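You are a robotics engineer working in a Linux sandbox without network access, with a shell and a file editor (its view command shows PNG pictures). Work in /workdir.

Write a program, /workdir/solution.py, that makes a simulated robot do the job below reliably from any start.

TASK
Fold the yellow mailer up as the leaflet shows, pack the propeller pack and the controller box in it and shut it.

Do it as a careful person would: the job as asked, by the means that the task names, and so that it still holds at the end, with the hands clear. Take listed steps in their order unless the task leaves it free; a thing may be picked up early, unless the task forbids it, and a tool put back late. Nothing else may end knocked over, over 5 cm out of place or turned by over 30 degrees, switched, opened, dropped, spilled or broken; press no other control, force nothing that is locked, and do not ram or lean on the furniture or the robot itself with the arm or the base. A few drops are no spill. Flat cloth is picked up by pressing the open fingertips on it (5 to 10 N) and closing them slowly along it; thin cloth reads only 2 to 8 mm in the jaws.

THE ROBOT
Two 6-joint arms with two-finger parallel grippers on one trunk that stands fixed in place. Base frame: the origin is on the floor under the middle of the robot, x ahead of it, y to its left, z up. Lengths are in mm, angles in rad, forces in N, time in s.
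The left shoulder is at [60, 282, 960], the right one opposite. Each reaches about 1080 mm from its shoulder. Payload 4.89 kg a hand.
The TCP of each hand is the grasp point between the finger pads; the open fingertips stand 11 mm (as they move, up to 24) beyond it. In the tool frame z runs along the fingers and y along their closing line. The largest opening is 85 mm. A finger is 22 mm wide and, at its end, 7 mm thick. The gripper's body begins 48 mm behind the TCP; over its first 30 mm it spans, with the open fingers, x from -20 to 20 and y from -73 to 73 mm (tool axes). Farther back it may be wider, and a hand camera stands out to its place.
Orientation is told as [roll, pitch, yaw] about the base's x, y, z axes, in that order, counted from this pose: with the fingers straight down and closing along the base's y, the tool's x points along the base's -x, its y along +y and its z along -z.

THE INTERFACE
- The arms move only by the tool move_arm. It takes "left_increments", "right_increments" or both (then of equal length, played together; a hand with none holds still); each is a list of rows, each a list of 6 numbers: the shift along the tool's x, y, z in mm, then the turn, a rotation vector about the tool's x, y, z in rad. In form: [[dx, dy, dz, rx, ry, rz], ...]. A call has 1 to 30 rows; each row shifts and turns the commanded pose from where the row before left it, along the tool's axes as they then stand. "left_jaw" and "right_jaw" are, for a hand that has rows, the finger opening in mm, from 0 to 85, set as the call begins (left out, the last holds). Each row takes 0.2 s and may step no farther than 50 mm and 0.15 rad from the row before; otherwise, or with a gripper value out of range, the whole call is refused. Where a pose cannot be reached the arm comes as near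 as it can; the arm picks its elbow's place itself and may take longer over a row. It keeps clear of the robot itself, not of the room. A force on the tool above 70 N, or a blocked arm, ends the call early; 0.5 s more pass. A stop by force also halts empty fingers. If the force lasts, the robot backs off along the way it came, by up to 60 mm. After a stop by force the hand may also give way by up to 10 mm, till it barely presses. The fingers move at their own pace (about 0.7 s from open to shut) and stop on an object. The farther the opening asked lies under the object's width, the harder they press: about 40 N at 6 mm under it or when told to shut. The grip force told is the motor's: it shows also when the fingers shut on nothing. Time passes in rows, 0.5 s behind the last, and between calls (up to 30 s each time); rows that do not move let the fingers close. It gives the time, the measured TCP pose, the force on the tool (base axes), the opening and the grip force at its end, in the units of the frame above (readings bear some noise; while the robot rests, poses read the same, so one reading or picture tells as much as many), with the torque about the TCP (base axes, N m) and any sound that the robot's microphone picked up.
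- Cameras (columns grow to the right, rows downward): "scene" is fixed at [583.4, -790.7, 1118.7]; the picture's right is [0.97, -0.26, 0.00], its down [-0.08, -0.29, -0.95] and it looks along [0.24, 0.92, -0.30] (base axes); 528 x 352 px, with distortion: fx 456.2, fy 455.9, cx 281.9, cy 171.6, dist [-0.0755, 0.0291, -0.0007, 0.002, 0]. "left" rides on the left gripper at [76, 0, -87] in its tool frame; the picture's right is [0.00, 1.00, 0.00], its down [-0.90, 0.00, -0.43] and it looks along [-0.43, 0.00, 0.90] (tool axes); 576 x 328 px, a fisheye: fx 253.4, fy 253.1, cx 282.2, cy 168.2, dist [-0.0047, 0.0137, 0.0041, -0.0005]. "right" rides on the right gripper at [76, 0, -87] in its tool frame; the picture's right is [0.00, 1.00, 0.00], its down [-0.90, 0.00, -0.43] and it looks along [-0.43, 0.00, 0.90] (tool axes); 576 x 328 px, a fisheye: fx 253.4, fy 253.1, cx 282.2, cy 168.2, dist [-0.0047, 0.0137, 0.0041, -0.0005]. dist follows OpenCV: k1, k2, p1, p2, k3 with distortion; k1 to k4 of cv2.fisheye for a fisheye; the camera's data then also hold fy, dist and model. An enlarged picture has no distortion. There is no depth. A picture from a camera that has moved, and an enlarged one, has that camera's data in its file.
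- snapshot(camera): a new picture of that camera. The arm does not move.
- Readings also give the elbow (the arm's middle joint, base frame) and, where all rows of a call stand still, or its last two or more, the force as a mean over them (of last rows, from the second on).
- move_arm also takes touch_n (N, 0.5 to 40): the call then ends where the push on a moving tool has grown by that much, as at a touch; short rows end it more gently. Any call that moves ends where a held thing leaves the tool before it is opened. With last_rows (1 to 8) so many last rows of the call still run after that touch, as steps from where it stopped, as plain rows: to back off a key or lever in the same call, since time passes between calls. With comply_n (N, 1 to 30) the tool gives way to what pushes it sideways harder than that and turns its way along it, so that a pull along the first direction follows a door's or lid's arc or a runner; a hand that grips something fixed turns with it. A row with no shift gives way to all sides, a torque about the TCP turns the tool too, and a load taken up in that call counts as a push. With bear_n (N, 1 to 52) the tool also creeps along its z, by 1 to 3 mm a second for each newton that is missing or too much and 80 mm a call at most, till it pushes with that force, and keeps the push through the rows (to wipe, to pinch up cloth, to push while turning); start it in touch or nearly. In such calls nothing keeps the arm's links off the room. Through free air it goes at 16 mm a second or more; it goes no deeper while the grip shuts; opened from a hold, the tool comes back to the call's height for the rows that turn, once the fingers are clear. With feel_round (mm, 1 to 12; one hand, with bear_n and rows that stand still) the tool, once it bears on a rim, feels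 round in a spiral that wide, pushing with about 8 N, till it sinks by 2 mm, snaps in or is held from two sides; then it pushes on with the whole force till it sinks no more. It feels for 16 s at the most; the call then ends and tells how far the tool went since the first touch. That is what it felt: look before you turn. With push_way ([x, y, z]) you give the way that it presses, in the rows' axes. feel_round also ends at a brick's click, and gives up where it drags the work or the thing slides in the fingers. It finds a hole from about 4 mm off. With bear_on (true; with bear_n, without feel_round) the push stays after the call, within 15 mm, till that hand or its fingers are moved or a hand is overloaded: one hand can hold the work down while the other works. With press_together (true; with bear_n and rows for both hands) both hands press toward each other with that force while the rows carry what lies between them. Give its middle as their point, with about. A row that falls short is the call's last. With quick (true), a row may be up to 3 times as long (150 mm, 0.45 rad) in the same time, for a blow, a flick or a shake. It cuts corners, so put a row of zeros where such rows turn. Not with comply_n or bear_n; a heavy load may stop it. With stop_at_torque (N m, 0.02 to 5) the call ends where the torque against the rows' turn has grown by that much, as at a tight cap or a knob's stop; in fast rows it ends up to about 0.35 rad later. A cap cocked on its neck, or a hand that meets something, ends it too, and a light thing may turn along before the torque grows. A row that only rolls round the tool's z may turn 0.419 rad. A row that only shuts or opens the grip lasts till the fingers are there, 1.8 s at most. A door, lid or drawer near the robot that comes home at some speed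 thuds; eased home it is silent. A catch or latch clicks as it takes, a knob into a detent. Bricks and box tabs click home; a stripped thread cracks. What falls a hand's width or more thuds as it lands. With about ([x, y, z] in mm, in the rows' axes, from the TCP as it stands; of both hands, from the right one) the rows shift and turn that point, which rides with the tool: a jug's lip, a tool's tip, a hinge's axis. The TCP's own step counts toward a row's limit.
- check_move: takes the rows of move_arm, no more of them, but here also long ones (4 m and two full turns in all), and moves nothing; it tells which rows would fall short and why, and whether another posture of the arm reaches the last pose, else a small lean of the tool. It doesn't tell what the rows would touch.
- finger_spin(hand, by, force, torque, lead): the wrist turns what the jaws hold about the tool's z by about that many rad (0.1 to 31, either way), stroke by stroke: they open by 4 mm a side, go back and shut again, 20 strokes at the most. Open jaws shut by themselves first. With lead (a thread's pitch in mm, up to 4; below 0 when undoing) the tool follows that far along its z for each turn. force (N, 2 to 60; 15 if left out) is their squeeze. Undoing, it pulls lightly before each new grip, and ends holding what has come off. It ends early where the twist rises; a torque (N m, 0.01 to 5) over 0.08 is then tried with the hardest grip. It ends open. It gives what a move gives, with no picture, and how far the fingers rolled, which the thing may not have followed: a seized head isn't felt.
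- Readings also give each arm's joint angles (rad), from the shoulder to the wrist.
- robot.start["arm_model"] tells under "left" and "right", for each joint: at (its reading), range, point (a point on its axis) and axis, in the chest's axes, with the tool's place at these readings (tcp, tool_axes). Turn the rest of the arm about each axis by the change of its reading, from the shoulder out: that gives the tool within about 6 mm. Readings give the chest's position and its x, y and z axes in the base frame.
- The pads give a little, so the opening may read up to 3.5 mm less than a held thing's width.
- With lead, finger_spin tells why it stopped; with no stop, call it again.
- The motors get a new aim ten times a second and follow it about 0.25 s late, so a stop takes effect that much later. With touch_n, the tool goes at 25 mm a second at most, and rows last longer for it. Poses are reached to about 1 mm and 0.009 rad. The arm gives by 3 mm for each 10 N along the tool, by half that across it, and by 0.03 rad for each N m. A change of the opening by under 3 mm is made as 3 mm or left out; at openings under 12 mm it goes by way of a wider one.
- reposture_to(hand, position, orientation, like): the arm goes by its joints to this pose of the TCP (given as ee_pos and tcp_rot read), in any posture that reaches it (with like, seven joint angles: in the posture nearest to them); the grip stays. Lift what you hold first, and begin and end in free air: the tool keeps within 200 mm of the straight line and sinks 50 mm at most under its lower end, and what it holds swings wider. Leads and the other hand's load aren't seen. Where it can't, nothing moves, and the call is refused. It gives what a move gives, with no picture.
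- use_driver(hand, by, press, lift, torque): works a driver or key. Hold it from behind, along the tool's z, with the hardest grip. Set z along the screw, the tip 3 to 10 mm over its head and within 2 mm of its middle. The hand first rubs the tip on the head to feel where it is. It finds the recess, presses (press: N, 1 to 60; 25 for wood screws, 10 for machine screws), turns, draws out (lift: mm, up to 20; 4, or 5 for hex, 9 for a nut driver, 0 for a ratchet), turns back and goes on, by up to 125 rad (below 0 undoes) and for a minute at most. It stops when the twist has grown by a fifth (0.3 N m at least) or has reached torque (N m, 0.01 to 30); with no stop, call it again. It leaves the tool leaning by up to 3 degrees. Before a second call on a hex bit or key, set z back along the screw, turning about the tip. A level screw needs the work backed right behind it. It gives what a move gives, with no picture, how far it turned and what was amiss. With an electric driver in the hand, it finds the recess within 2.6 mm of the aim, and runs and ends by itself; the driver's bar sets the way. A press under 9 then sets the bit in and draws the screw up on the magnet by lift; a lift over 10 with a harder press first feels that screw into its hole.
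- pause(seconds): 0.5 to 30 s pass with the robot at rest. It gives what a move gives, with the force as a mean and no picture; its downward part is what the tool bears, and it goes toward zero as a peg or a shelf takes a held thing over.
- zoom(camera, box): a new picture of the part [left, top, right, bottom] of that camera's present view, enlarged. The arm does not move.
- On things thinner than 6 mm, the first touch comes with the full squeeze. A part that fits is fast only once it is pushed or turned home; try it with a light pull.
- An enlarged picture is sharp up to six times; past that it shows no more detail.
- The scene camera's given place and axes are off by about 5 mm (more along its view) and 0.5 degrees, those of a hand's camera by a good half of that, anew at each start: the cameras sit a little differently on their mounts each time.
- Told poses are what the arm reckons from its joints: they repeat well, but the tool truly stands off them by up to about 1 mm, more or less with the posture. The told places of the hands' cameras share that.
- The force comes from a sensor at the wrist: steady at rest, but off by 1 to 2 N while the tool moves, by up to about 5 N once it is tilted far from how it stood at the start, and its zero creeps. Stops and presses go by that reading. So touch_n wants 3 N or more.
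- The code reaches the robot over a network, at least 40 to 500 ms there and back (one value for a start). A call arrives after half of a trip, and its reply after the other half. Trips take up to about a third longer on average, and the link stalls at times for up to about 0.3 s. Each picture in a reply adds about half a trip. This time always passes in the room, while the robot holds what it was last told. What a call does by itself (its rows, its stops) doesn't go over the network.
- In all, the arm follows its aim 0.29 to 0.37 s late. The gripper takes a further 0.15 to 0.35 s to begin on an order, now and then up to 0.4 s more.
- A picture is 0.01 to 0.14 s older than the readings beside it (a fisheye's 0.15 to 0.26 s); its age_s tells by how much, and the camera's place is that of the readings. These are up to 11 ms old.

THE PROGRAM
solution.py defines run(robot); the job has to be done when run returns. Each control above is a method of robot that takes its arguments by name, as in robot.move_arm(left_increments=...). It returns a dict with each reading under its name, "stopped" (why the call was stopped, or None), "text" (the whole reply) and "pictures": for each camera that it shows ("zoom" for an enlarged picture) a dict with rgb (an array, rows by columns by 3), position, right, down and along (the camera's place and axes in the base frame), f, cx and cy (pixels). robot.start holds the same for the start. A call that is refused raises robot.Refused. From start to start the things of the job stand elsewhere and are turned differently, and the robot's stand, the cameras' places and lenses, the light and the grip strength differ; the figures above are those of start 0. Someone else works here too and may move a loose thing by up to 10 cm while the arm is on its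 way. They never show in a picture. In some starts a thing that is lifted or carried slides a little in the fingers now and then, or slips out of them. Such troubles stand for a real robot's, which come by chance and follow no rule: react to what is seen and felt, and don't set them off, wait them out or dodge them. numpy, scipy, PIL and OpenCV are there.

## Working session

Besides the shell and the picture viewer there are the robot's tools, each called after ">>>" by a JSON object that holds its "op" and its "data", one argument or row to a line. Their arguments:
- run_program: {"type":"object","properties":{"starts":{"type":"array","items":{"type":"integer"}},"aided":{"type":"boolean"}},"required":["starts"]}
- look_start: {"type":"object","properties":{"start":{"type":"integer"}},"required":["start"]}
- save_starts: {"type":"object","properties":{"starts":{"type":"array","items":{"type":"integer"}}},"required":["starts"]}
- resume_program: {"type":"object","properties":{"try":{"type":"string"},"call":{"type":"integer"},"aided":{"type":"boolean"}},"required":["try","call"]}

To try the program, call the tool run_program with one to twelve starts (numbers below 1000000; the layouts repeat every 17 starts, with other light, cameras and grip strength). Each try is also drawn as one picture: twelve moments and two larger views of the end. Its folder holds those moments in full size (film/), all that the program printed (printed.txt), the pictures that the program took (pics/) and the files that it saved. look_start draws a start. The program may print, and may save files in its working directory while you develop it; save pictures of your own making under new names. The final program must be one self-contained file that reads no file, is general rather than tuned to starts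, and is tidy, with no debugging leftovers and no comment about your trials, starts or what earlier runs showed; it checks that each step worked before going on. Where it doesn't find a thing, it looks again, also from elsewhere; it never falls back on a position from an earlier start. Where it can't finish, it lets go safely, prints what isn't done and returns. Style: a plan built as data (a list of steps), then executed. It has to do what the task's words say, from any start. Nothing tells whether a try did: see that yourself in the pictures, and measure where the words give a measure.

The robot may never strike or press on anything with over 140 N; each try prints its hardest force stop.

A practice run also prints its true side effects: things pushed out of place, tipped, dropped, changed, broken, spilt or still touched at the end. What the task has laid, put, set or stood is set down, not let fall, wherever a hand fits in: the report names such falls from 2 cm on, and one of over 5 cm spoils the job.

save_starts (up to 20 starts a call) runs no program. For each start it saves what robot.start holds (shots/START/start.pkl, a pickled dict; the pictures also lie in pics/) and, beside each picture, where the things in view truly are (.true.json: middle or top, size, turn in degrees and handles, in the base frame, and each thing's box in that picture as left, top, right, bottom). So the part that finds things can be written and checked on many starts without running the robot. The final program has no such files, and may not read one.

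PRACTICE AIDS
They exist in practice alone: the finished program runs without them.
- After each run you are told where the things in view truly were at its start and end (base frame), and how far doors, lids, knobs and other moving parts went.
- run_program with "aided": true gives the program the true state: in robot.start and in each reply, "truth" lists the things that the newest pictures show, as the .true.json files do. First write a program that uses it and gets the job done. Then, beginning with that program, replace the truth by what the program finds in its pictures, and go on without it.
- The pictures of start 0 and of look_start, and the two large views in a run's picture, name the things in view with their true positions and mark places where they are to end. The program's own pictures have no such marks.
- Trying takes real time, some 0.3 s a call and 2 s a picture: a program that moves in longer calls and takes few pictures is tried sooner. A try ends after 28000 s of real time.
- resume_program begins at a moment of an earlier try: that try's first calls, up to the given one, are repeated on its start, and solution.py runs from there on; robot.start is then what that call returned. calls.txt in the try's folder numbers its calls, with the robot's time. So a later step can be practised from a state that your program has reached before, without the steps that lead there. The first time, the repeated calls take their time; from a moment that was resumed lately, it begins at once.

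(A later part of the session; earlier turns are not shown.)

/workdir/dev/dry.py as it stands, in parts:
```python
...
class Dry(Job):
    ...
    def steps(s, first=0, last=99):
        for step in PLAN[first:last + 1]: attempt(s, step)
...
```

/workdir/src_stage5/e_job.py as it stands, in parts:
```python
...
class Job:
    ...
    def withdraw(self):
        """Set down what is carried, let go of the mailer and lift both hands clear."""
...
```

```bash
cd /workdir && cat src/a_head.py src/b_arms.py
```

```text
"""Fold a roll-end mailer, pack two small boxes in it and shut it, with two hands.

The mailer's frame has its origin on the table under the middle of its floor,
u to the right, v toward the lid and z up.  Lengths are in mm, angles in degrees.
"""
from collections import namedtuple

import cv2
import numpy as np
from scipy import ndimage
from scipy.spatial.transform import Rotation

X, Y, Z = np.eye(3)
TABLE = 750.0
CARD = 3.0                          # the card's thickness
HAND = {-1: "left", 1: "right"}     # a side of the mailer and the hand that works there
SHOULDER = {-1: (60, 282, 960), 1: (60, -282, 960)}
STIFFNESS = 2.4                     # N for each mm that a hand is sent into something


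class Failed(Exception):
    """A step could not be done."""


def require(holds, trouble):
    if not holds:
        raise Failed(trouble)


def vec(*parts):
    return np.array(parts, float)


def unit(a):
    return a / np.linalg.norm(a)


def sin(a):
    return np.sin(np.radians(a))


def cos(a):
    return np.cos(np.radians(a))


def rot(axis, angle):
    return Rotation.from_rotvec(unit(np.asarray(axis, float)) * np.radians(angle)).as_matrix()


def wrap(angle, period=360):
    return (angle + period / 2) % period - period / 2


def span(first, last, step):
    """Evenly spaced values from first to last, no farther apart than step."""
    return np.linspace(first, last, int(np.ceil(abs(last - first) / step)) + 1)


class Frame:
    """A place and a turn on the table."""

    def __init__(self, x, y, yaw):
        self.origin, self.yaw, self.axes = vec(x, y, TABLE), yaw, rot(Z, yaw)

    def moved(self, x, y, yaw):
        return Frame(self.origin[0] + x, self.origin[1] + y, self.yaw + yaw)

    def slid(self, shift, turn=0):
        """This frame shifted along its own axes, and turned."""
        return Frame(*self.world(shift)[:2], self.yaw + turn)

    def world(self, points):
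        return self.origin + np.asarray(points, float) @ self.axes.T

    def local(self, points):
        return (np.asarray(points, float) - self.origin) @ self.axes

    def facing(self, point):
        """This frame or its half turn, whichever has the point behind it."""
        return self.moved(0, 0, 180 if self.local(point)[0] > 0 else 0)

    def like(self, other):
        """This frame or its half turn, whichever is turned more like the other."""
        return Frame(*self.origin[:2], other.yaw + wrap(self.yaw - other.yaw, 180))

    def pose(self, tip, axes, jaw=0):
        """The TCP pose that puts the point between the fingertips at tip."""
        axes = self.axes @ axes
        return self.world(tip) - finger_length(jaw) * axes[:, 2], axes


ROOM = Frame(0, 0, -90)             # the axes of a mailer whose lid points away from the robot


# ---------------------------------------------------------------- the hands

def finger_length(jaw):
    """How far the fingertips stand beyond the TCP at this opening."""
    return np.sqrt(57.1 ** 2 - (jaw / 2 - 5.4) ** 2) - 33.0


def lean(to_u=0, to_v=0, camera=(0, -1)):
    """Tool axes for fingers that point down from a wrist leaning so far toward u and v."""
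    z = -unit(vec(np.tan(np.radians(to_u)), np.tan(np.radians(to_v)), 1))
    x = vec(*camera, 0)
    x = unit(x - z * (x @ z))
    return np.column_stack([x, np.cross(z, x), z])


def lowest(axes, normal=Z):
    """How far the foremost corner of shut fingertips stands out toward a face with this normal."""
    return 11 * abs(normal @ axes[:, 0]) + 7 * abs(normal @ axes[:, 1])


def between(start, way, step, turn):
    """The poses along a list of poses, no farther apart than step and turn."""
    poses = []
    for end in way:
        shift = end[0] - start[0]
        spin = Rotation.from_matrix(start[1].T @ end[1]).as_rotvec()
        n = int(max(1, np.ceil(np.linalg.norm(shift) / step), np.ceil(np.degrees(np.linalg.norm(spin)) / turn)))
        poses += [(start[0] + shift * i / n, start[1] @ Rotation.from_rotvec(spin * i / n).as_matrix())
                  for i in range(1, n + 1)]
        start = end
    return poses


class Arms:
    """Moves the hands through lists of poses, and keeps track of the commanded ones."""

    def __init__(self, robot):
        self.robot, self.reading = robot, robot.start
        self.aim = {side: self.measured(side) for side in HAND}
        self.jaw = {side: self.read(side, "grip_width") for side in HAND}

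    def read(self, side, name):
        return self.reading[f"{HAND[side]}_{name}"]

    def measured(self, side):
        axes = Rotation.from_euler("xyz", self.read(side, "tcp_rot")).as_matrix() @ np.diag([-1.0, 1, -1])
        return vec(*self.read(side, "ee_pos")), axes

    def tip(self, side):
        place, axes = self.measured(side)
        return place + finger_length(self.jaw[side]) * axes[:, 2]

    def rows(self, side, poses):
        rows, (place, axes) = [], self.aim[side]
        for new_place, new_axes in poses:
            spin = Rotation.from_matrix(axes.T @ new_axes).as_rotvec()
            rows.append([float(x) for x in (*(axes.T @ (new_place - place)), *spin)])
            place, axes = new_place, new_axes
        return rows

    def move(self, ways, jaws=None, step=40, turn=8, rest=0, **options):
        """Play the hands' ways together; tells why the move was stopped, if it was."""
        paths = {side: between(self.aim[side], way, step, turn) or [self.aim[side]] for side, way in ways.items()}
        count = max(map(len, paths.values())) + rest
        for side, jaw in (jaws or {}).items():
            self.jaw[side] = options[HAND[side] + "_jaw"] = float(jaw)
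        for first in range(0, count, 30):
            parts = {side: (path + path[-1:] * count)[first:min(first + 30, count)] for side, path in paths.items()}
            rows = {HAND[side] + "_increments": self.rows(side, part) for side, part in parts.items()}
            self.reading = self.robot.move_arm(**rows, **options)
            stopped = self.reading["stopped"] or ("out of reach" in self.reading["text"] and "out of reach")
            if stopped:
                self.aim = {side: self.measured(side) for side in HAND}
                return stopped
            self.aim.update({side: part[-1] for side, part in parts.items()})
        return None

    def together(self, ways, jaws=None, **options):
        """Move the hands; being stopped on the way is a failure."""
        stopped = self.move(ways, jaws, **options)
        require(not stopped, stopped)

    def go(self, side, *way, jaw=None, **options):
        self.together({side: way}, None if jaw is None else {side: jaw}, **options)

    def nudge(self, side, pose, jaw, **options):
        """A short move of fingers that work on yielding card, which may seem to slip from them."""
        goal = {-side: [self.aim[-side]], side: [pose]}
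        stopped = self.move({side: [pose]}, {side: jaw}, **options)
        for _ in range(3):
            if stopped and "left the tool" in stopped:
                stopped = self.move(goal, {side: jaw}, **options)
        require(not stopped, stopped)

    def unwound(self, side):
        """A way that rolls the hand in place, back to the middle of its wrist's range."""
        (place, axes), roll = self.aim[side], np.degrees(self.read(side, "joint angles")[-1])
        return [(place, axes @ rot(Z, -side * roll * part)) for part in (0.5, 1)]

    def shifted(self, side, shift):
        return self.aim[side][0] + shift, self.aim[side][1]

    def wait(self, seconds):
        self.reading = self.robot.pause(seconds=seconds)
```

```bash
cd /workdir && sed -n 268,330p src/e_job.py; cat dev/dry.py; cat dev/mk.py; cat dev/sum.sh dev/last.sh
```

```text
        def arc(angle):
            u, radius = np.interp(angle, (10, 80, 112), (-54, -48, -20)), np.interp(angle, (80, 112), (190, 50))
            axes = lean(np.interp(angle, (10, 45, 100), (-56, -50, -25)),
                        np.interp(angle, (30, 90), (0, 32)), camera=(1, 0))
            return self.at((u, 51.5 + radius * cos(angle), 1.5 + radius * sin(angle)), axes)

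        flat, peak = self.folds.get("back wall", 0) < 45, 155 + self.attempt
        if flat:
            self.align()
            self.hover(1, (30, -102, 12), tipper, height=90)
            arms.go(1, self.at((30, -102, -6 - self.attempt), tipper), step=2, rest=1)
            place, axes = arc(4)
            arms.go(-1, *[(place + self.box.axes @ (-70, 0, z), axes) for z in (120, 2)], arc(4), jaw=0)
            arms.go(1, self.at((30, -102, 10), tipper), step=2)
        way_out = [self.at(tip, lean(-35, 26, camera=(1, 0))) for tip in ((-30, 72, 45), (-45, 106, 40), (-190, 106, 50))]
        way_out.append(self.at((-230, -40, 100), lean(-20, -20)))
        way_in = [*map(arc, span(4, 80, 7)), *map(arc, span(84, 116, 4))] if flat else way_out[::-1]
        self.press(1, 0, -30, lean(0, -32), height=40, jaw=85)
        arms.go(-1, *way_in, *map(arc, span(120, peak, 4)))
        arms.wait(10)
        arms.go(-1, *map(arc, span(peak, 120, 7)), *way_out)

    def front_wall(self):
        """Lift the front wall from below, where it stands out over the table's edge."""
        arms, axes = self.arms, lean(-20, -40)

        def arc(angle):
            radius = 54 if angle < 32 else 50
            return self.at((-45, -51.5, 1.5) + rot(X, -angle) @ (0, -radius, -9), axes)

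        self.aside(-1)
        self.press(1, 30, 22, lean(15, -8), height=60)
        self.hover(-1, (-45, -135, -22), axes, height=60)
        arms.go(-1, self.at((-45, -108, -22), axes), *map(arc, span(-10, 30, 8)), *map(arc, span(35, 160, 6)), step=10)
        arms.wait(10)
        arms.go(-1, *map(arc, span(150, 70, 15)), self.at((-45, -110, 110), axes), self.at((-180, -80, 150), axes))

    def ear(self, side, end):
        """Sweep in the ear at this side of the back (1) or front (-1) wall."""
        def arc(angle):
            radius = np.interp(angle, (-70, -40), (48, 35))
            out, back = radius * cos(angle) + 10 * sin(angle), 10 * cos(angle) - radius * sin(angle)
            axes = lean(side * 48, -end * np.interp(angle, (35, 105), (0, 30)), camera=(side, 0))
            return self.at((side * (85 + out), end * (52.5 + back), 15), axes)

        def off(angle, out, up):
            place, axes = arc(angle)
            return place + self.box.axes @ (side * out, 0, up), axes

        self.arms.go(side, off(-70, 80, 90), off(-70, 70, 20), jaw=0)
        self.arms.go(side, *map(arc, span(-70, 164, 9)), rest=10)
        self.arms.go(side, *map(arc, span(164, 60, 15)), off(60, 50, 90))

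    def ears(self, side):
        self.hold(-side)
        self.aside(side)
        for end in (1, -1):
            self.ear(side, end)

    def square_back(self, side):
        """Push the back wall upright again, which has given way while its ears were bent."""
        def at(u, v, z):
"""dry.py [edge y] < script : kinematics-only run of a script; reports reach and wrist margins per call"""
import sys, glob; sys.path.insert(0, '/workdir/dev')
exec(''.join(open(f).read() for f in sorted(glob.glob('/workdir/src/*.py'))))
from kin import Arm
import inspect
np.set_printoptions(precision=2, suppress=True, linewidth=200)
def log(*a): pass
YLIM = 9999
class Fake:
    class Refused(Exception): pass
    def __init__(s):
        s.arm = {h: Arm(0, h) for h in ('left', 'right')}; s.q = {h: a.q0 for h, a in s.arm.items()}
        s.pose = {h: a.fk(a.q0)[:2] for h, a in s.arm.items()}; s.jaw = dict(left=85, right=85); s.start = s.reply(); s.rows = 0
    def reply(s):
        r = dict(stopped=None, text='')
        for h, (p, R) in s.pose.items():
            r[h + '_ee_pos'] = p; r[h + '_tcp_rot'] = Rotation.from_matrix(R @ np.diag([-1., 1, -1])).as_euler('xyz')
            r[h + '_grip_width'] = s.jaw[h]; r[h + '_force'] = [0, 0, 30]; r[h + '_joint angles'] = s.q[h]
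        return r
    def pause(s, **k): return s.reply()
    def move_arm(s, **k):
        where = [f'{f.function}:{f.lineno}' for f in inspect.stack()[2:6] if f.function not in ('go', 'move', '<module>', 'script')]
        for h in s.arm:
            s.jaw[h] = k.get(h + '_jaw', s.jaw[h]); Q = []; E = 0; YM = 0; YP = None
            for row in k.get(h + '_increments', []):
                assert np.linalg.norm(row[:3]) <= 50 and np.linalg.norm(row[3:]) <= 0.15
                p, R = s.pose[h]; s.pose[h] = (p + R @ row[:3], R @ Rotation.from_rotvec(row[3:]).as_matrix())
                s.q[h], e = s.arm[h].ik(s.pose[h], s.q[h]); Q.append(s.q[h]); E = max(E, e); YM = max(YM, np.abs(s.arm[h].fk(s.q[h])[2][:, 1]).max()); YP = s.arm[h].fk(s.q[h])[2] if YM == np.abs(s.arm[h].fk(s.q[h])[2][:, 1]).max() else YP
            if Q:
                Q = np.array(Q); s.rows += len(Q); el, w2, w3 = Q[:, 3].min(), np.abs(np.sin(Q[:, 5])).min(), np.abs(Q[:, 6]).max()
                if h == 'left' and YM > YLIM: print(h, where[-2:], f'ymax {YM:.0f} joint', np.abs(YP[:, 1]).argmax(), YP[np.abs(YP[:, 1]).argmax()].round())
                if E > 0.5 or el < 0.45 or w2 < 0.35 or w3 > 2.8: print(h, where, f'err {E:.0f} elbow {el:.2f} sinw2 {w2:.2f} w3 {w3:.2f}')
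        return s.reply()
def require(*a): pass
def find_item(views, item, level=0, near=None):
    j = views[0]
    if near is j.box: return j.berth(1, item) if item in j.done else None
    return j.items[item]
class Dry(Job):
    def debug(s, *a, **k): pass
    def angles(s, *a): pass
    def view(s, side): return s
    def fetch(s, side, item): s.done.append(item); return Job.fetch(s, side, item)
    def inspect(s, side, expected=None, **k):
        s.hover(side, (side * 110, 0, 260), lean(side * 18, 0, camera=(side, 0)), height=260); s.folds.update({k: np.mean(v) for k, v in (expected or {}).items()}); return [s]
    def steps(s, first=0, last=99):
        for step in PLAN[first:last + 1]: attempt(s, step)
exec(sys.stdin.read())
for edge, y in [(600, 40), (650, 40)] if len(sys.argv) < 2 else [tuple(map(float, a.split(','))) for a in sys.argv[1:]]:
    j = Dry(Fake()); j.edge = edge; j.done = []; j.box = Frame(edge + 70, y, -90); j.items = {CONTROLLER: Frame(edge + 230, -300, 0), PROPELLERS: Frame(edge + 200, 420, 0)}
    print('edge', edge, 'y', y); script(j); print(' rows', j.robot.rows)
"""mk.py [RUNDIR-prefix STATE] < script : builds a dev solution.py (e.g. mk.py 036_start3 12)"""
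import sys,glob,pickle,re,pickletools
src=''.join(open(f).read() for f in sorted(glob.glob('src/*.py')))
state=b''; p={}
if len(sys.argv)>1:
    d=glob.glob(f'runs/{sys.argv[1]}*')[0]; start=int(d.split('start')[1].split('_')[0])
    p=dict(pickle.load(open(f'shots/{start%17}/start.pkl','rb'))['pictures']['scene']); p['shape']=p.pop('rgb').shape[:2]
    state=open(f'{d}/state_{sys.argv[2]}.pkl','rb').read()
    print(d,'resume call',[a for o,a,_ in pickletools.genops(state) if o.name.startswith('BININT')][0])
open('solution.py','w').write(src+open('dev/harness.py').read()+f'\nSCENE={pickle.dumps(p)!r}\nSTATE={state!r}\n'+sys.stdin.read())
#!/bin/bash
# sum.sh RUNNO : troubles and ends of each start
for d in /workdir/runs/$1_*/; do echo "== $(basename $d) $(grep -c . ${d}log.txt) lines; last $(grep '^\[' ${d}log.txt | tail -1)"; awk '/^\[/{s=$0} /TROUBLE|FAILED|fmax|dbg|stopped|reach|thud|fall/ && !/side_wall.*left the tool/{if(s){print s; s=""} print}' ${d}log.txt | cut -c1-200 | sed -E 's/ [LR][FB]E=(89|90)//g; s/ [LR]OW=90//g; s/ FW=(89|90)//; s/ [LR](WT=9[3-5]|IW=8[4-7])//g; s/; the commanded pose.*//; s/\[array.*//' | head -${N:-14}; tail -3 ${d}printed.txt; done
#!/bin/bash
# last.sh [cols width] : log of the newest run + montage of its zooms
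d=$(ls -d /workdir/runs/*/ | tail -1); echo $d; cat ${d}log.txt | cut -c1-260 | sed -E 's/ [LR][FB]E=(89|90)//g; s/ [LR]OW=90//g; s/ FW=(89|90)//; s/ [LR](WT=9[45]|IW=8[45])//g; s/; the commanded pose is now the measured one//' | tail -${N:-70}; tail -5 ${d}printed.txt
rm -f /tmp/m.png; python3 /workdir/dev/mont.py ${1:-3} ${2:-440} $(ls ${d}pics/*zoom.png | tail -${K:-12}) 2>/dev/null
```

```bash
cd /workdir && cat src/c_shapes.py src/d_eyes.py; ls dev; ls runs | tail -20
```

```text
# ---------------------------------------------------------------- the things

def symmetric(*half):
    return [*half, *[(-u, v) for u, v in reversed(half)]]


def blank_panels():
    """For each panel: the one it hangs on, its way out from their crease, and its flat outline."""
    panels = {
        "floor": (None, (0, 0), symmetric((88.3, -51.5), (88.3, 51.5))),
        "front wall": ("floor", (0, -1), symmetric((85, -51.5), (85, -113))),
        "back wall": ("floor", (0, 1), symmetric((85, 51.5), (85, 114.3))),
        "lid": ("back wall", (0, 1), symmetric((77.3, 114.3), (77.3, 214))),
        "tuck flap": ("lid", (0, 1), symmetric((75, 214), (72.5, 253), (67, 265), (56, 270))),
    }
    ear = [(85, 55), (130.5, 55), (130.5, 96), (109, 111), (85, 111)]
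    for side, name in HAND.items():
        for part, parent, outline in (
                ("front ear", "front wall", [(u, -v) for u, v in ear]),
                ("back ear", "back wall", ear),
                ("outer wall", "floor", [(88.3, -51.5), (151.2, -51.5), (151.2, 51.5), (88.3, 51.5)]),
                ("wall top", f"{name} outer wall", [(151.2, -50), (158.2, -50), (158.2, 50), (151.2, 50)]),
                ("inner wall", f"{name} wall top", [(158.2, -48), (216.5, -45), (216.5, 45), (158.2, 48)]),
                ("wing", "lid", [(77.3, 117), (96, 123), (116, 139), (130, 162), (130, 188), (77.3, 207)])):
            panels[f"{name} {part}"] = parent, (side, 0), [(side * u, v) for u, v in outline]
    return panels


PANELS = blank_panels()
# In the mailer an item lies at its level, v and turn, and may take up its play more than its own length and width.
Item = namedtuple("Item", "name colour size level v turn play")
CONTROLLER = Item("controller box", "blue", (70, 52, 18), CARD, 2, 90, (18, 30))
PROPELLERS = Item("propeller pack", "green", (132, 46, 17), CARD + 18, -7, 0, (13, 24))
LABEL = (-0.41, 0.16)       # across an item's top, in widths from its middle: a white label between coloured bands


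def ring(corners):
    """An outline with points along its edges, which a fisheye bends."""
    corners = np.asarray(corners, float)
    return np.vstack([corners[i - 1] + np.outer(np.arange(4) / 4, corner - corners[i - 1])
                      for i, corner in enumerate(corners)])


def mailer_faces(frame, folds):
    """The outlines in the room of the mailer's panels, with its creases at these angles."""
    poses, faces = {None: (frame.world((0, 0, CARD / 2)), frame.axes)}, []
    for name, (parent, way, outline) in PANELS.items():
        origin, axes = poses[parent]
        flat, way = np.pad(ring(outline), ((0, 0), (0, 1))), vec(*way, 0)
        if folds.get(name):
            crease, turn = way * min(flat @ way), rot(np.cross(way, Z), folds[name])
            origin, axes = origin + axes @ (crease - turn @ crease), axes @ turn
        poses[name] = origin, axes
        faces += [origin + (flat + offset * Z) @ axes.T for offset in (-CARD / 2, 0, CARD / 2)]
    return faces


def item_faces(frame, item, level=0):
    """The outlines in the room of an item's sides, top and label, when its bottom is at this level."""
    length, width, height = item.size
    corners = [(u * length / 2, v * width / 2) for u, v in ((1, 1), (-1, 1), (-1, -1), (1, -1))]
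    sides = [[(*corners[i - 1], 0), (*corner, 0), (*corner, height), (*corners[i - 1], height)]
             for i, corner in enumerate(corners)]
    top = [(u, v, height) for u, v in corners]
    label = [(u, LABEL[int(v > 0)] * width, height) for u, v in corners]
    return [frame.world(ring(face) + level * Z) for face in (*sides, top, label)]


# ---------------------------------------------------------------- the eyes

PLAN_X, PLAN_Y = np.arange(450, 1150, 2.0), np.arange(-560, 720, 2.0)     # the grid of a plan of the table


def ramp(values, low, high):
    return np.clip((values - low) / (high - low), 0, 1)


class View:
    """A picture from a hand's fisheye: how much of each colour its pixels hold, and where things show in it."""

    def __init__(self, picture, mount):
        self.picture, self.mount = picture, mount
        rgb = picture["rgb"].astype(np.float32)
        least = rgb.min(axis=2)
        red, green, blue = np.moveaxis(rgb / np.median(rgb[least >= np.percentile(least, 90)], axis=0), 2, 0)
        total = red + green + blue + 0.15
        self.share = {"yellow": ramp((np.minimum(red, green) - blue) / total, 0.07, 0.17),
                      "green": ramp((green - np.maximum(red, blue)) / total, 0.02, 0.08),
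                      "blue": ramp((blue - np.maximum(red, green)) / total, 0.03, 0.10)}
        coloured = np.maximum.reduce(list(self.share.values()))
        self.share["white"] = ramp(np.minimum.reduce([red, green, blue]), 0.42, 0.55) * (1 - coloured)
        # What is dark may be a hand that hides things, and the items may hide the mailer that they lie in.
        self.known = dict.fromkeys(self.share, np.maximum(ramp(total, 1.2, 1.6), coloured))
        items = cv2.morphologyEx(self.share["green"] + self.share["blue"], cv2.MORPH_CLOSE, np.ones((31, 31))) > 0.5
        self.known["yellow"] = np.maximum(self.known["white"] * ~items, self.share["yellow"])
        self.share["yellow"][ndimage.binary_erosion(ndimage.binary_fill_holes(self.share["yellow"] > 0.5))] = 1

    def project(self, points):
        picture = self.picture
        axes = np.column_stack([picture[name] for name in ("right", "down", "along")])
        seen = (np.asarray(points) - picture["position"]) @ axes - self.mount[:3]
        seen = seen @ Rotation.from_rotvec(self.mount[3:], degrees=True).as_matrix()
        radius = np.hypot(seen[..., 0], seen[..., 1]) + 1e-9
        angle = np.arctan2(radius, seen[..., 2])
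        bent = angle * np.polyval([*picture["dist"][3::-1], 1], angle ** 2) / radius
        return seen[..., :2] * bent[..., None] * (picture["f"], picture["fy"]) + (picture["cx"], picture["cy"])

    def draw(self, faces):
        """How much of each pixel these faces would cover."""
        drawn, corners = np.zeros_like(self.share["white"]), self.project(np.vstack(faces))
        low = np.clip(corners.min(axis=0) - 1, 0, np.subtract(drawn.shape[::-1], 1)).astype(int)
        high = np.clip(corners.max(axis=0) + 2, low + 1, drawn.shape[::-1]).astype(int)
        fine = np.zeros((high - low)[::-1] * 4, np.uint8)
        corners = np.round(((corners - low) * 4 + 1.5) * 16).astype(np.int32)
        for face in np.split(corners, np.cumsum([len(face) for face in faces[:-1]])):
            cv2.fillPoly(fine, [face], 255, shift=4)
        drawn[low[1]:high[1], low[0]:high[0]] = cv2.resize(fine, None, fx=0.25, fy=0.25, interpolation=cv2.INTER_AREA)
        return drawn / 255

    def plan(self, layer, height):
        """A layer of the picture as it would lie at this height over the table."""
        x, y = np.meshgrid(PLAN_X, PLAN_Y, indexing="ij")
        pixels = self.project(np.dstack([x, y, np.full_like(x, TABLE + height)])).astype(np.float32)
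        return cv2.remap(layer, pixels, None, cv2.INTER_LINEAR)


def plan_of(views, colour, height=0):
    """How much of a colour these views show at each place over the table."""
    known = sum(view.plan(view.known[colour], height) for view in views)
    return sum(view.plan(view.known[colour] * view.share[colour], height) for view in views) / (known + 0.1)


def covered(faces):
    """The places of a plan that lie under these faces."""
    plan = np.zeros((len(PLAN_X), len(PLAN_Y)), np.uint8)
    for face in faces:
        cv2.fillPoly(plan, [np.int32((face[:, 1::-1] - (PLAN_Y[0], PLAN_X[0])) / 2)], 1)
    return plan > 0


def patches(plan):
    """The points (x, y) of each patch in a plan, the largest first."""
    labels, count = ndimage.label(plan)
    found = [np.argwhere(labels == label) for label in range(1, count + 1)]
    return [np.column_stack([PLAN_X[cells[:, 0]], PLAN_Y[cells[:, 1]]]) for cells in sorted(found, key=len)[::-1]]


def differences(views, drawings, colour):
    """Pictures of drawing less colour; glare and print take colour from an item, so a lack counts little there."""
    gaps = [view.known[colour] * (drawn - view.share[colour]) for view, drawn in zip(views, drawings)]
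    return gaps if colour == "yellow" else [np.minimum(gap, 0.35 * gap) for gap in gaps]


def misfit(views, drawings, colour):
    return sum(np.abs(gap).sum() for gap in differences(views, drawings, colour))


def agreement(views, drawings, colour):
    """Of what can be seen at and round the drawn thing, the part where the drawings and the colour agree."""
    right = wrong = 0
    for view, drawn, gap in zip(views, drawings, differences(views, drawings, colour)):
        right += (view.known[colour] * np.minimum(drawn, view.share[colour])).sum()
        wrong += (np.abs(gap) * cv2.dilate(drawn, np.ones((15, 15)))).sum()
    return right / (right + wrong + 50)


def fit(errors_at, spread, blurs=(10, 5, 5, 2.5, 2.5, 1.2, 1.2)):
    """The offsets, each of about its spread at most, that make the pictures from errors_at(offsets) least."""
    spread = np.asarray(spread, float)
    offsets, probes = np.zeros(len(spread)), np.diag(np.minimum(spread, 1.5))

    def blurred(offsets, blur):
        pictures = [cv2.GaussianBlur(picture, (0, 0), blur) for picture in errors_at(offsets)]
        return np.concatenate([picture[::2, ::2].ravel() for picture in pictures])

    for blur in blurs:
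        errors = blurred(offsets, blur)
        slopes = np.array([(blurred(offsets + probe / 2, blur) - blurred(offsets - probe / 2, blur)) / probe.max()
                           for probe in probes])
        weighted, prior = slopes / (1 + (errors / 0.3) ** 2), np.diag(0.5 / spread ** 2)
        offsets -= np.linalg.solve(weighted @ slopes.T + prior, weighted @ errors + prior @ offsets)
    return offsets


def mailer_drawings(views, frame, folds):
    faces = mailer_faces(frame, folds)
    return [view.draw(faces) for view in views]


def mailer_misfit(views, frame, folds):
    return misfit(views, mailer_drawings(views, frame, folds), "yellow")


def fit_mailer(views, guess, folds, loose=()):
    """The mailer's frame and folds, fitted from a guess; only the loose folds may change."""
    def state(offsets):
        return guess.moved(*offsets[:3]), {**folds, **{name: folds[name] + offset
                                                       for name, offset in zip(loose, offsets[3:])}}

    return state(fit(lambda offsets: differences(views, mailer_drawings(views, *state(offsets)), "yellow"),
                     [40, 40, 15] + [8] * len(loose)))


def find_blank(views):
    """The frame of the flat blank, or None."""
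    for patch in patches(plan_of(views, "yellow", CARD) > 0.5)[:2]:
        guesses = [Frame(*patch.mean(axis=0), yaw).slid(-48 * Y) for yaw in range(0, 360, 8)]
        frame, _ = fit_mailer(views, min(guesses, key=lambda guess: mailer_misfit(views, guess, {})), {})
        if agreement(views, mailer_drawings(views, frame, {}), "yellow") > 0.85:
            return frame
    return None


def follow_mailer(views, frame, folds, doubted):
    """The frame and folds of a mailer that was last seen about so, or None; the doubted folds may be anything."""
    loose = [name for name in ("back wall", "lid", "front wall") if name in folds and name not in doubted] + doubted
    shifts = span(-100, 100, 25)
    for guesses in ([frame], [frame.moved(x, y, yaw) for x in shifts for y in shifts for yaw in (-20, 0, 20)]):
        place, angles = min(guesses, key=lambda guess: mailer_misfit(views, guess, folds)), dict(folds)
        for _ in range(2):
            for name in doubted:    # of angles that look alike, the one nearest to the expected is taken
                angles[name] = min([angles[name], *range(-40, 131, 10)], key=lambda angle: abs(angle - folds[name])
                                   + mailer_misfit(views, place, {**angles, name: angle}))
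            place, angles = fit_mailer(views, place, angles, loose)
        if agreement(views, mailer_drawings(views, place, angles), "yellow") > 0.88:
            return place, angles
    return None


def item_drawings(views, frame, item, level):
    faces = item_faces(frame, item, level)
    return [view.draw(faces) - view.draw(faces[-1:]) for view in views]


def find_item(views, item, level=0, near=None):
    """The frame of an item that lies flat at about this level, anywhere or near some frame, or None."""
    length, width, height = item.size
    plan = plan_of(views, item.colour, level + height / 2)
    if near:
        plan *= np.hypot(PLAN_X[:, None] - near.origin[0], PLAN_Y - near.origin[1]) < 110
    grid = np.dstack(np.meshgrid(*[np.arange(-50, 51) * 2.0] * 2, [TABLE], indexing="ij"))
    matches = []
    for yaw in range(0, 180, 10):
        beyond = (np.abs(Frame(0, 0, yaw).local(grid)) - (length / 2, width / 2, 1e3)).max(axis=2)
        score = cv2.filter2D(plan, -1, np.select([beyond < 3, beyond < 20], [1.0, -1.0]))
        row, column = np.unravel_index(score.argmax(), score.shape)
        matches.append((score.max(), PLAN_X[row], PLAN_Y[column], yaw))
    guesses = [Frame(*max(matches)[1:]).moved(0, 0, turn) for turn in range(0, 360, 90)]
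    for way in (Y, X):
        guesses = [min((guess.slid(way * far) for guess in guesses for far in span(-24, 24, 4)),
                       key=lambda frame: misfit(views, item_drawings(views, frame, item, level), item.colour))]

    def errors(offsets):
        return differences(views, item_drawings(views, guesses[0].moved(*offsets), item, level), item.colour)

    frame = guesses[0].moved(*fit(errors, (20, 20, 20), blurs=(4, 3, 2, 1.2, 1.2)))
    return frame if agreement(views, item_drawings(views, frame, item, level), item.colour) > 0.5 else None


def find_edge(views):
    """The x of the table's near edge, where the dark floor gives way to white, or None."""
    white = sum(view.plan(view.share["white"], 0) for view in views)
    rise = np.diff(white[:, np.abs(PLAN_Y) < 400].mean(axis=1), prepend=np.inf) / len(views)
    rise = ndimage.gaussian_filter1d(np.clip(rise, 0, None), 1)
    near = np.abs(PLAN_X - PLAN_X[rise.argmax()]) < 7
    return np.average(PLAN_X[near], weights=rise[near]) if rise[near].sum() > 0.2 else None


def calibrate(views, frame):
    """Fit how the cameras sit on the hands to these views of the flat blank; gives the blank's frame."""
    mounts = list({id(view.mount): view.mount for view in views}.values())

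    def errors(offsets):
        for mount, values in zip(mounts, np.split(offsets[3:], len(mounts))):
            mount[:] = values * (1, 1, 1, 0.2, 0.2, 0.2)
        return differences(views, mailer_drawings(views, frame.moved(*offsets[:3]), {}), "yellow")

    offsets = fit(errors, [20, 20, 10] + [2, 2, 2, 1.2, 1.2, 1.2] * len(mounts), blurs=(3, 1.5, 1.2))
    errors(offsets)
    return frame.moved(*offsets[:3])
dry.py
harness.py
kin.py
last.sh
lib.py
lib0.py
lib1.py
maps.py
mk.py
mont.py
sum.sh
vis.py
045_start8
046_start2
047_start2
048_start2
049_start10
049_start11
049_start13
049_start14
049_start5
049_start9
050_start13
051_start13
052_start13
053_start13
054_start19
054_start20
054_start24
054_start30
054_start32
054_start33
```

```bash
cd /workdir && cat dev/harness.py; cat dev/kin.py; python3 dev/dry.py 600,40 <<'E'
YLIM=470
def script(j): j.steps(8,23); j.withdraw()
E
```

```text
# ================================================================ dev harness
import pickle, time, io, traceback
np.set_printoptions(precision=1, suppress=True, linewidth=200)
LOG = open('log.txt', 'w'); LOG2 = open('detail.txt', 'w')
def detail(*a):
    LOG2.write(' '.join(str(x) for x in a) + '\n'); LOG2.flush()
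def log(*a):
    LOG.write(' '.join(str(x) for x in a) + '\n'); LOG.flush(); detail(*a)
def short(n): return ''.join(w[0] for w in n.replace('yellow mailer ', '').replace('lid wing', 'wing').split()).upper() if n not in ('lid', 'yellow mailer lid') else 'LID'
class Spy:
    def __init__(s, r, n): s.r = r; s.start = r.start; s.Refused = r.Refused; s.n = n; s.T = {}; s.fmax = 0
    def __getattr__(s, name):
        def f(**k):
            r = getattr(s.r, name)(**k); s.n += 1
            if name in ('snapshot', 'zoom'): s.T.update({t['name']: t for t in r.get('truth') or []}); return r
            s.T = {}
            extra = [l[:110] for l in r['text'].split('\n') if not l.startswith(('t:', 'left_', 'right_', 'chest')) and 'joints allow' not in l and 'changed by as much' not in l]
            hs = ''.join(h[0].upper() for h in ('left', 'right') if h + '_increments' in k)
            s.fmax = max(s.fmax, np.linalg.norm(r['left_force']), np.linalg.norm(r['right_force']))
            where = [x.name + ':' + str(x.lineno) for x in traceback.extract_stack() if x.name not in ('f', 'go', 'move', 'together', 'nudge')][-1]
            detail(f"  #{s.n} {r['t']} {where} {hs} FL {r['left_force']} w{r['left_grip_width']} FR {r['right_force']} w{r['right_grip_width']}")
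            if extra: log(f'      #{s.n} {where}', *extra)
            return r
        return f
class PK(pickle.Pickler):
    def persistent_id(s, o):
        return o.__name__ if isinstance(o, type) and globals().get(o.__name__) is o else None
class UPK(pickle.Unpickler):
    def persistent_load(s, i):
        return type('I', (tuple,), {'__new__': lambda c, *a: CONTROLLER if a[1] == 'blue' else PROPELLERS}) if i == 'Item' else globals()[i]
def off(f, t, p=360): return np.r_[f.origin[:2] - t['centre'][:2], wrap(f.yaw - t['yaw'], p)]
class Dev(Job):
    def truth(self):
        T = self.robot.T; m = T.get('yellow mailer')
        A = sorted((short(n), t['now']) for n, t in T.items() if 'now' in t and abs(t['now']) > 2.5 and (abs(t['now'] - 90) > 2.5 or 'lid' in n or 'tuck' in n))
        return ' '.join(f'{n}={a:.0f}' for n, a in A) + (f" box {m['centre'][:2]} {m['yaw']} tilt {m['tilt']} err {off(self.box, m)}" if m and self.box else '')
    def debug(self, size=0.17):
        p = self.robot.start['pictures']['scene'] if 'scene' in self.robot.start['pictures'] else pickle.loads(SCENE)
        d = (self.box or Frame(700, 40, 0)).world((0, 20, 60)) - p['position']; z = d @ p['along']
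        cx, cy = p['cx'] + p['f'] * (d @ p['right']) / z, p['cy'] + p['f'] * (d @ p['down']) / z
        h = p['f'] * size * 1000 / z; H, W = p['shape']  if 'shape' in p else p['rgb'].shape[:2]
        try:
            self.robot.zoom(camera='scene', box=[int(max(0, cx - h * 1.3)), int(max(0, cy - h * .87)), int(min(W, cx + h * 1.3)), int(min(H, cy + h * .87))])
        except self.robot.Refused: self.robot.snapshot(camera='scene')
        log('    dbg', self.truth(), [self.box.local(self.arms.tip(s)) for s in HAND] if self.box else '')
    def angles(self, cam='scene'):
        self.robot.snapshot(camera=cam); log('    ang', self.truth())
    def inspect(self, side, expected={}):
        try: return Job.inspect(self, side, expected)
        finally: log(f'    #{self.robot.n} saw', ' '.join(f'{short(n)}={self.folds.get(n, -99):.0f}' for n in {**{k: 0 for k in ('back wall', 'lid', 'front wall') if k in self.folds}, **(expected or {})}), '|', self.truth())
    def search(self, what, find, views=(), least=1):
        r = Job.search(self, what, find, views, least); t = self.robot.T.get('yellow mailer' if what == 'blank' else what)
        if isinstance(r[0], Frame): log('    found', what, r[0].origin[:2], f'{r[0].yaw:.0f}', 'err', t and off(r[0], t, 180), len(r[1]), 'views')
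        else: log(f'    found edge {r[0]:.1f}')
        return r
    def trace(self, side, way, labels=None):
        rob = self.arms.robot; self.arms.robot = rob.r; out = []
        for i, p in enumerate(way):
            self.arms.go(side, p); rob.n += 1
            out.append(f"{labels[i] if labels is not None else i:.0f}:" + ','.join(f'{x:.0f}' for x in np.array(self.arms.read(side, 'force')) @ self.box.axes))
        self.arms.robot = rob; log('    trace uvz', ' '.join(out))
    def save(self, name):
        st = {k: v for k, v in self.__dict__.items() if k not in ('robot', 'arms')}
        with open(f'state_{name}.pkl', 'wb') as f: PK(f).dump((self.robot.n, st, {k: v for k, v in self.arms.__dict__.items() if k not in ('robot', 'reading')}))
    def steps(self, first=0, last=99, tries=1):
        for i, step in list(enumerate(PLAN))[first:last + 1]:
            self.save(i); log(f'[{i}] @{self.robot.n} {step.action.__name__}', *[getattr(a, 'colour', a) for a in step.arguments])
            for n in range(tries):
                try:
                    self.attempt = n; attempt(self, step); break
                except Failed as e:
                    log('  TROUBLE', e); self.debug()
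                    if n == tries - 1: raise
                    self.withdraw()
            if self.robot.fmax > 45: log(f'    fmax {self.robot.fmax:.0f}')
            self.robot.fmax = 0
        self.save(i + 1); log(f'[{i + 1}] @{self.robot.n} end')
_find_item = find_item
def find_item(views, item, level=0, near=None):
    f = _find_item(views, item, level, near)
    if near: t = SPY[0].T.get(item.name); log('    item', item.colour, level, f and f.origin[:2], f and round(f.yaw), 'err', f and t and off(f, t, 180), f and np.round(near.local(f.origin)[:2]))
    return f
SPY = []
def run(robot):
    n, st, ar = UPK(io.BytesIO(STATE)).load() if STATE else (0, {}, {})
    job = Dev(Spy(robot, n)); job.__dict__.update(st); job.arms.__dict__.update(ar)
    SPY.append(job.robot)
    try:
        script(job)
    except Failed as e:
        log('FAILED', e)
import pickle, numpy as np
from scipy.spatial.transform import Rotation
class Arm:
    def __init__(s, start, hand):
        st = pickle.load(open(f'/workdir/shots/{start}/start.pkl', 'rb'))
        m = st['arm_model'][hand]; s.m = m
        s.chest = np.array(st['chest position'], float)
        s.q0 = np.array(m['at']); s.range = np.array(m['range'])
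        s.P = np.array(m['point'], float) + s.chest; s.A = np.array(m['axis'], float)
        s.free = [0, 1, 3, 4, 5, 6]
        s.tcp = np.array(m['tcp'], float) + s.chest; s.R = np.array(m['tool_axes'], float).T
    def fk(s, q):
        R = np.eye(3); t = np.zeros(3); P = []; A = []
        for i in range(len(q)):
            P.append(R @ s.P[i] + t); A.append(R @ s.A[i])
            r = Rotation.from_rotvec(s.A[i] * (q[i] - s.q0[i])).as_matrix()
            t = R @ (s.P[i] - r @ s.P[i]) + t; R = R @ r
        return R @ s.tcp + t, R @ s.R, np.array(P), np.array(A)
    def ik(s, pose, q=None, n=60):
        q = s.q0.copy() if q is None else q.copy()
        for _ in range(n):
            p, R, P, A = s.fk(q)
            e = np.r_[(pose[0] - p) / 300, Rotation.from_matrix(pose[1] @ R.T).as_rotvec()]
            if np.linalg.norm(e) < 1e-4: break
            Jm = np.vstack([np.cross(A, p - P).T / 300, A.T])[:, s.free]
            d = Jm.T @ np.linalg.solve(Jm @ Jm.T + 1e-3 * np.eye(6), e)
            q[s.free] += d * min(1, 0.3 / np.abs(d).max()); q = np.clip(q, s.range[:, 0], s.range[:, 1])
        return q, np.linalg.norm(e) * 300
edge 600.0 y 40.0
left ['back_wall:761', 'attempt:1077'] ymax 499 joint 4 [ 798.  499. 1050.]
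left ['back_wall:769', 'attempt:1077'] ymax 489 joint 4 [ 774.  489. 1051.]
left ['hover:518', 'aside:522'] ymax 490 joint 4 [ 521.  490. 1156.]
left ['hover:518', 'front_wall:781'] ymax 490 joint 4 [ 521.  490. 1156.]
left ['hover:518', 'aside:522'] ymax 490 joint 4 [ 521.  490. 1156.]
left ['hover:518', 'aside:522'] ymax 490 joint 4 [ 521.  490. 1156.]
left ['ear:798', 'ears:806'] ymax 518 joint 4 [ 652.  518. 1052.]
left ['ear:799', 'ears:806'] ymax 480 joint 4 [658. 480. 965.]
left ['ear:800', 'ears:806'] ymax 504 joint 4 [ 542.  504. 1033.]
left ['ear:798', 'ears:806'] ymax 509 joint 4 [ 444.  509. 1059.]
left ['ear:799', 'ears:806'] ymax 475 joint 4 [452. 475. 970.]
left ['ear:800', 'ears:806'] ymax 505 joint 4 [ 561.  505. 1068.]
left ['hover:518', 'inspect:45'] ymax 505 joint 4 [ 561.  505. 1223.]
left ['hover:518', 'aside:522'] ymax 490 joint 4 [ 521.  490. 1156.]
left ['hover:518', 'side_wall:840'] ymax 565 joint 4 [ 540.  565. 1057.]
left ['side_wall:842', 'attempt:1077'] ymax 548 joint 4 [543. 548. 979.]
left ['side_wall:844', 'attempt:1077'] ymax 530 joint 4 [546. 530. 975.]
left ['hover:518', 'aside:522'] ymax 490 joint 4 [ 521.  490. 1156.]
left ['hover:518', 'inspect:45'] ymax 490 joint 4 [ 521.  490. 1266.]
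left ['hover:518', 'aside:522'] ymax 490 joint 4 [ 521.  490. 1156.]
left ['hover:518', 'aside:522'] ymax 490 joint 4 [ 521.  490. 1156.]
left ['pick:627', 'fetch:899'] ymax 490 joint 4 [ 521.  490. 1156.]
left ['pick:634', 'fetch:899'] ymax 527 joint 4 [ 679.  527. 1058.]
left ['grasp:649', 'pick:642'] ymax 527 joint 4 [ 679.  527. 1051.]
left ['grasp:651', 'pick:642'] ymax 527 joint 4 [ 679.  527. 1019.]
left ['grasp:653', 'pick:642'] ymax 527 joint 4 [ 679.  527. 1019.]
left ['carry:659', 'pick:643'] ymax 527 joint 4 [ 679.  527. 1044.]
left ['carry:659', 'fetch:900'] ymax 527 joint 4 [ 679.  527. 1044.]
left ['hover:518', 'aside:522'] ymax 490 joint 4 [ 521.  490. 1156.]
left ['hover:518', 'inspect:45'] ymax 490 joint 4 [ 521.  490. 1266.]
left ['hover:518', 'aside:522'] ymax 490 joint 4 [ 521.  490. 1156.]
left ['hover:518', 'aside:522'] ymax 490 joint 4 [ 521.  490. 1156.]
left ['wing:982', 'attempt:1077'] ymax 538 joint 4 [ 738.  538. 1048.]
left ['wing:983', 'attempt:1077'] ymax 498 joint 4 [ 727.  498. 1029.]
left ['wing:987', 'attempt:1077'] ymax 572 joint 4 [ 702.  572. 1119.]
left ['hover:518', 'inspect:45'] ymax 572 joint 4 [ 702.  572. 1149.]
left ['hover:518', 'aside:522'] ymax 490 joint 4 [ 521.  490. 1156.]
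left ['shut:1008', 'attempt:1077'] ymax 487 joint 4 [ 542.  487. 1156.]
left ['hover:518', 'aside:522'] ymax 490 joint 4 [ 521.  490. 1156.]
left ['withdraw:562'] ymax 490 joint 4 [ 521.  490. 1158.]
left ['withdraw:563'] ymax 501 joint 4 [ 518.  501. 1196.]
left ['withdraw:564'] ymax 501 joint 4 [ 518.  501. 1277.]
left ['withdraw:565'] ymax 501 joint 4 [ 518.  501. 1277.]
 rows 1779
```

```bash
cd /workdir && for s in 24 32 20; do echo == $s; cat runs/054_start$s/printed.txt | tail -22; done
```

```text
== 24
Trouble with 'raise the front wall': stopped in row 4 (right hand): the held thing left the tool; the commanded pose is now the measured one
Trouble with 'square the back wall': the back wall stands at 83 degrees
Trouble with 'square the back wall': the back wall stands at 83 degrees
Trouble with 'square the back wall': the back wall stands at 83 degrees
Trouble with 'square the back wall': the back wall stands at 82 degrees
Not done: square the back wall; roll the right wall over its ears; roll the left wall over its ears; open the lid wide; press the left wall home; press the right wall home; pack the controller box; pack the propeller pack; fold the tuck flap; fold the right wing; fold the left wing; shut the lid
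== 32
Trouble with 'roll the left wall over its ears': stopped in row 11 (left hand): the arm was blocked (forearm on something outside); the commanded pose is now the measured one
Trouble with 'roll the left wall over its ears': stopped in row 12 (left hand): the arm was blocked (forearm on something outside); the commanded pose is now the measured one
Trouble with 'roll the left wall over its ears': stopped in row 12 (left hand): the arm was blocked (forearm on something outside); the commanded pose is now the measured one
Trouble with 'roll the left wall over its ears': stopped in row 12 (left hand): the arm was blocked (forearm on something outside); the commanded pose is now the measured one
Not done: roll the left wall over its ears; open the lid wide; press the left wall home; press the right wall home; pack the controller box; pack the propeller pack; fold the tuck flap; fold the right wing; fold the left wing; shut the lid
== 20
Trouble with 'square the back wall': the back wall stands at 84 degrees
Trouble with 'square the back wall': the back wall stands at 84 degrees
Trouble with 'square the back wall': the back wall stands at 84 degrees
Trouble with 'square the back wall': the back wall stands at 84 degrees
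Not done: square the back wall; roll the right wall over its ears; roll the left wall over its ears; open the lid wide; press the left wall home; press the right wall home; pack the controller box; pack the propeller pack; fold the tuck flap; fold the right wing; fold the left wing; shut the lid
```

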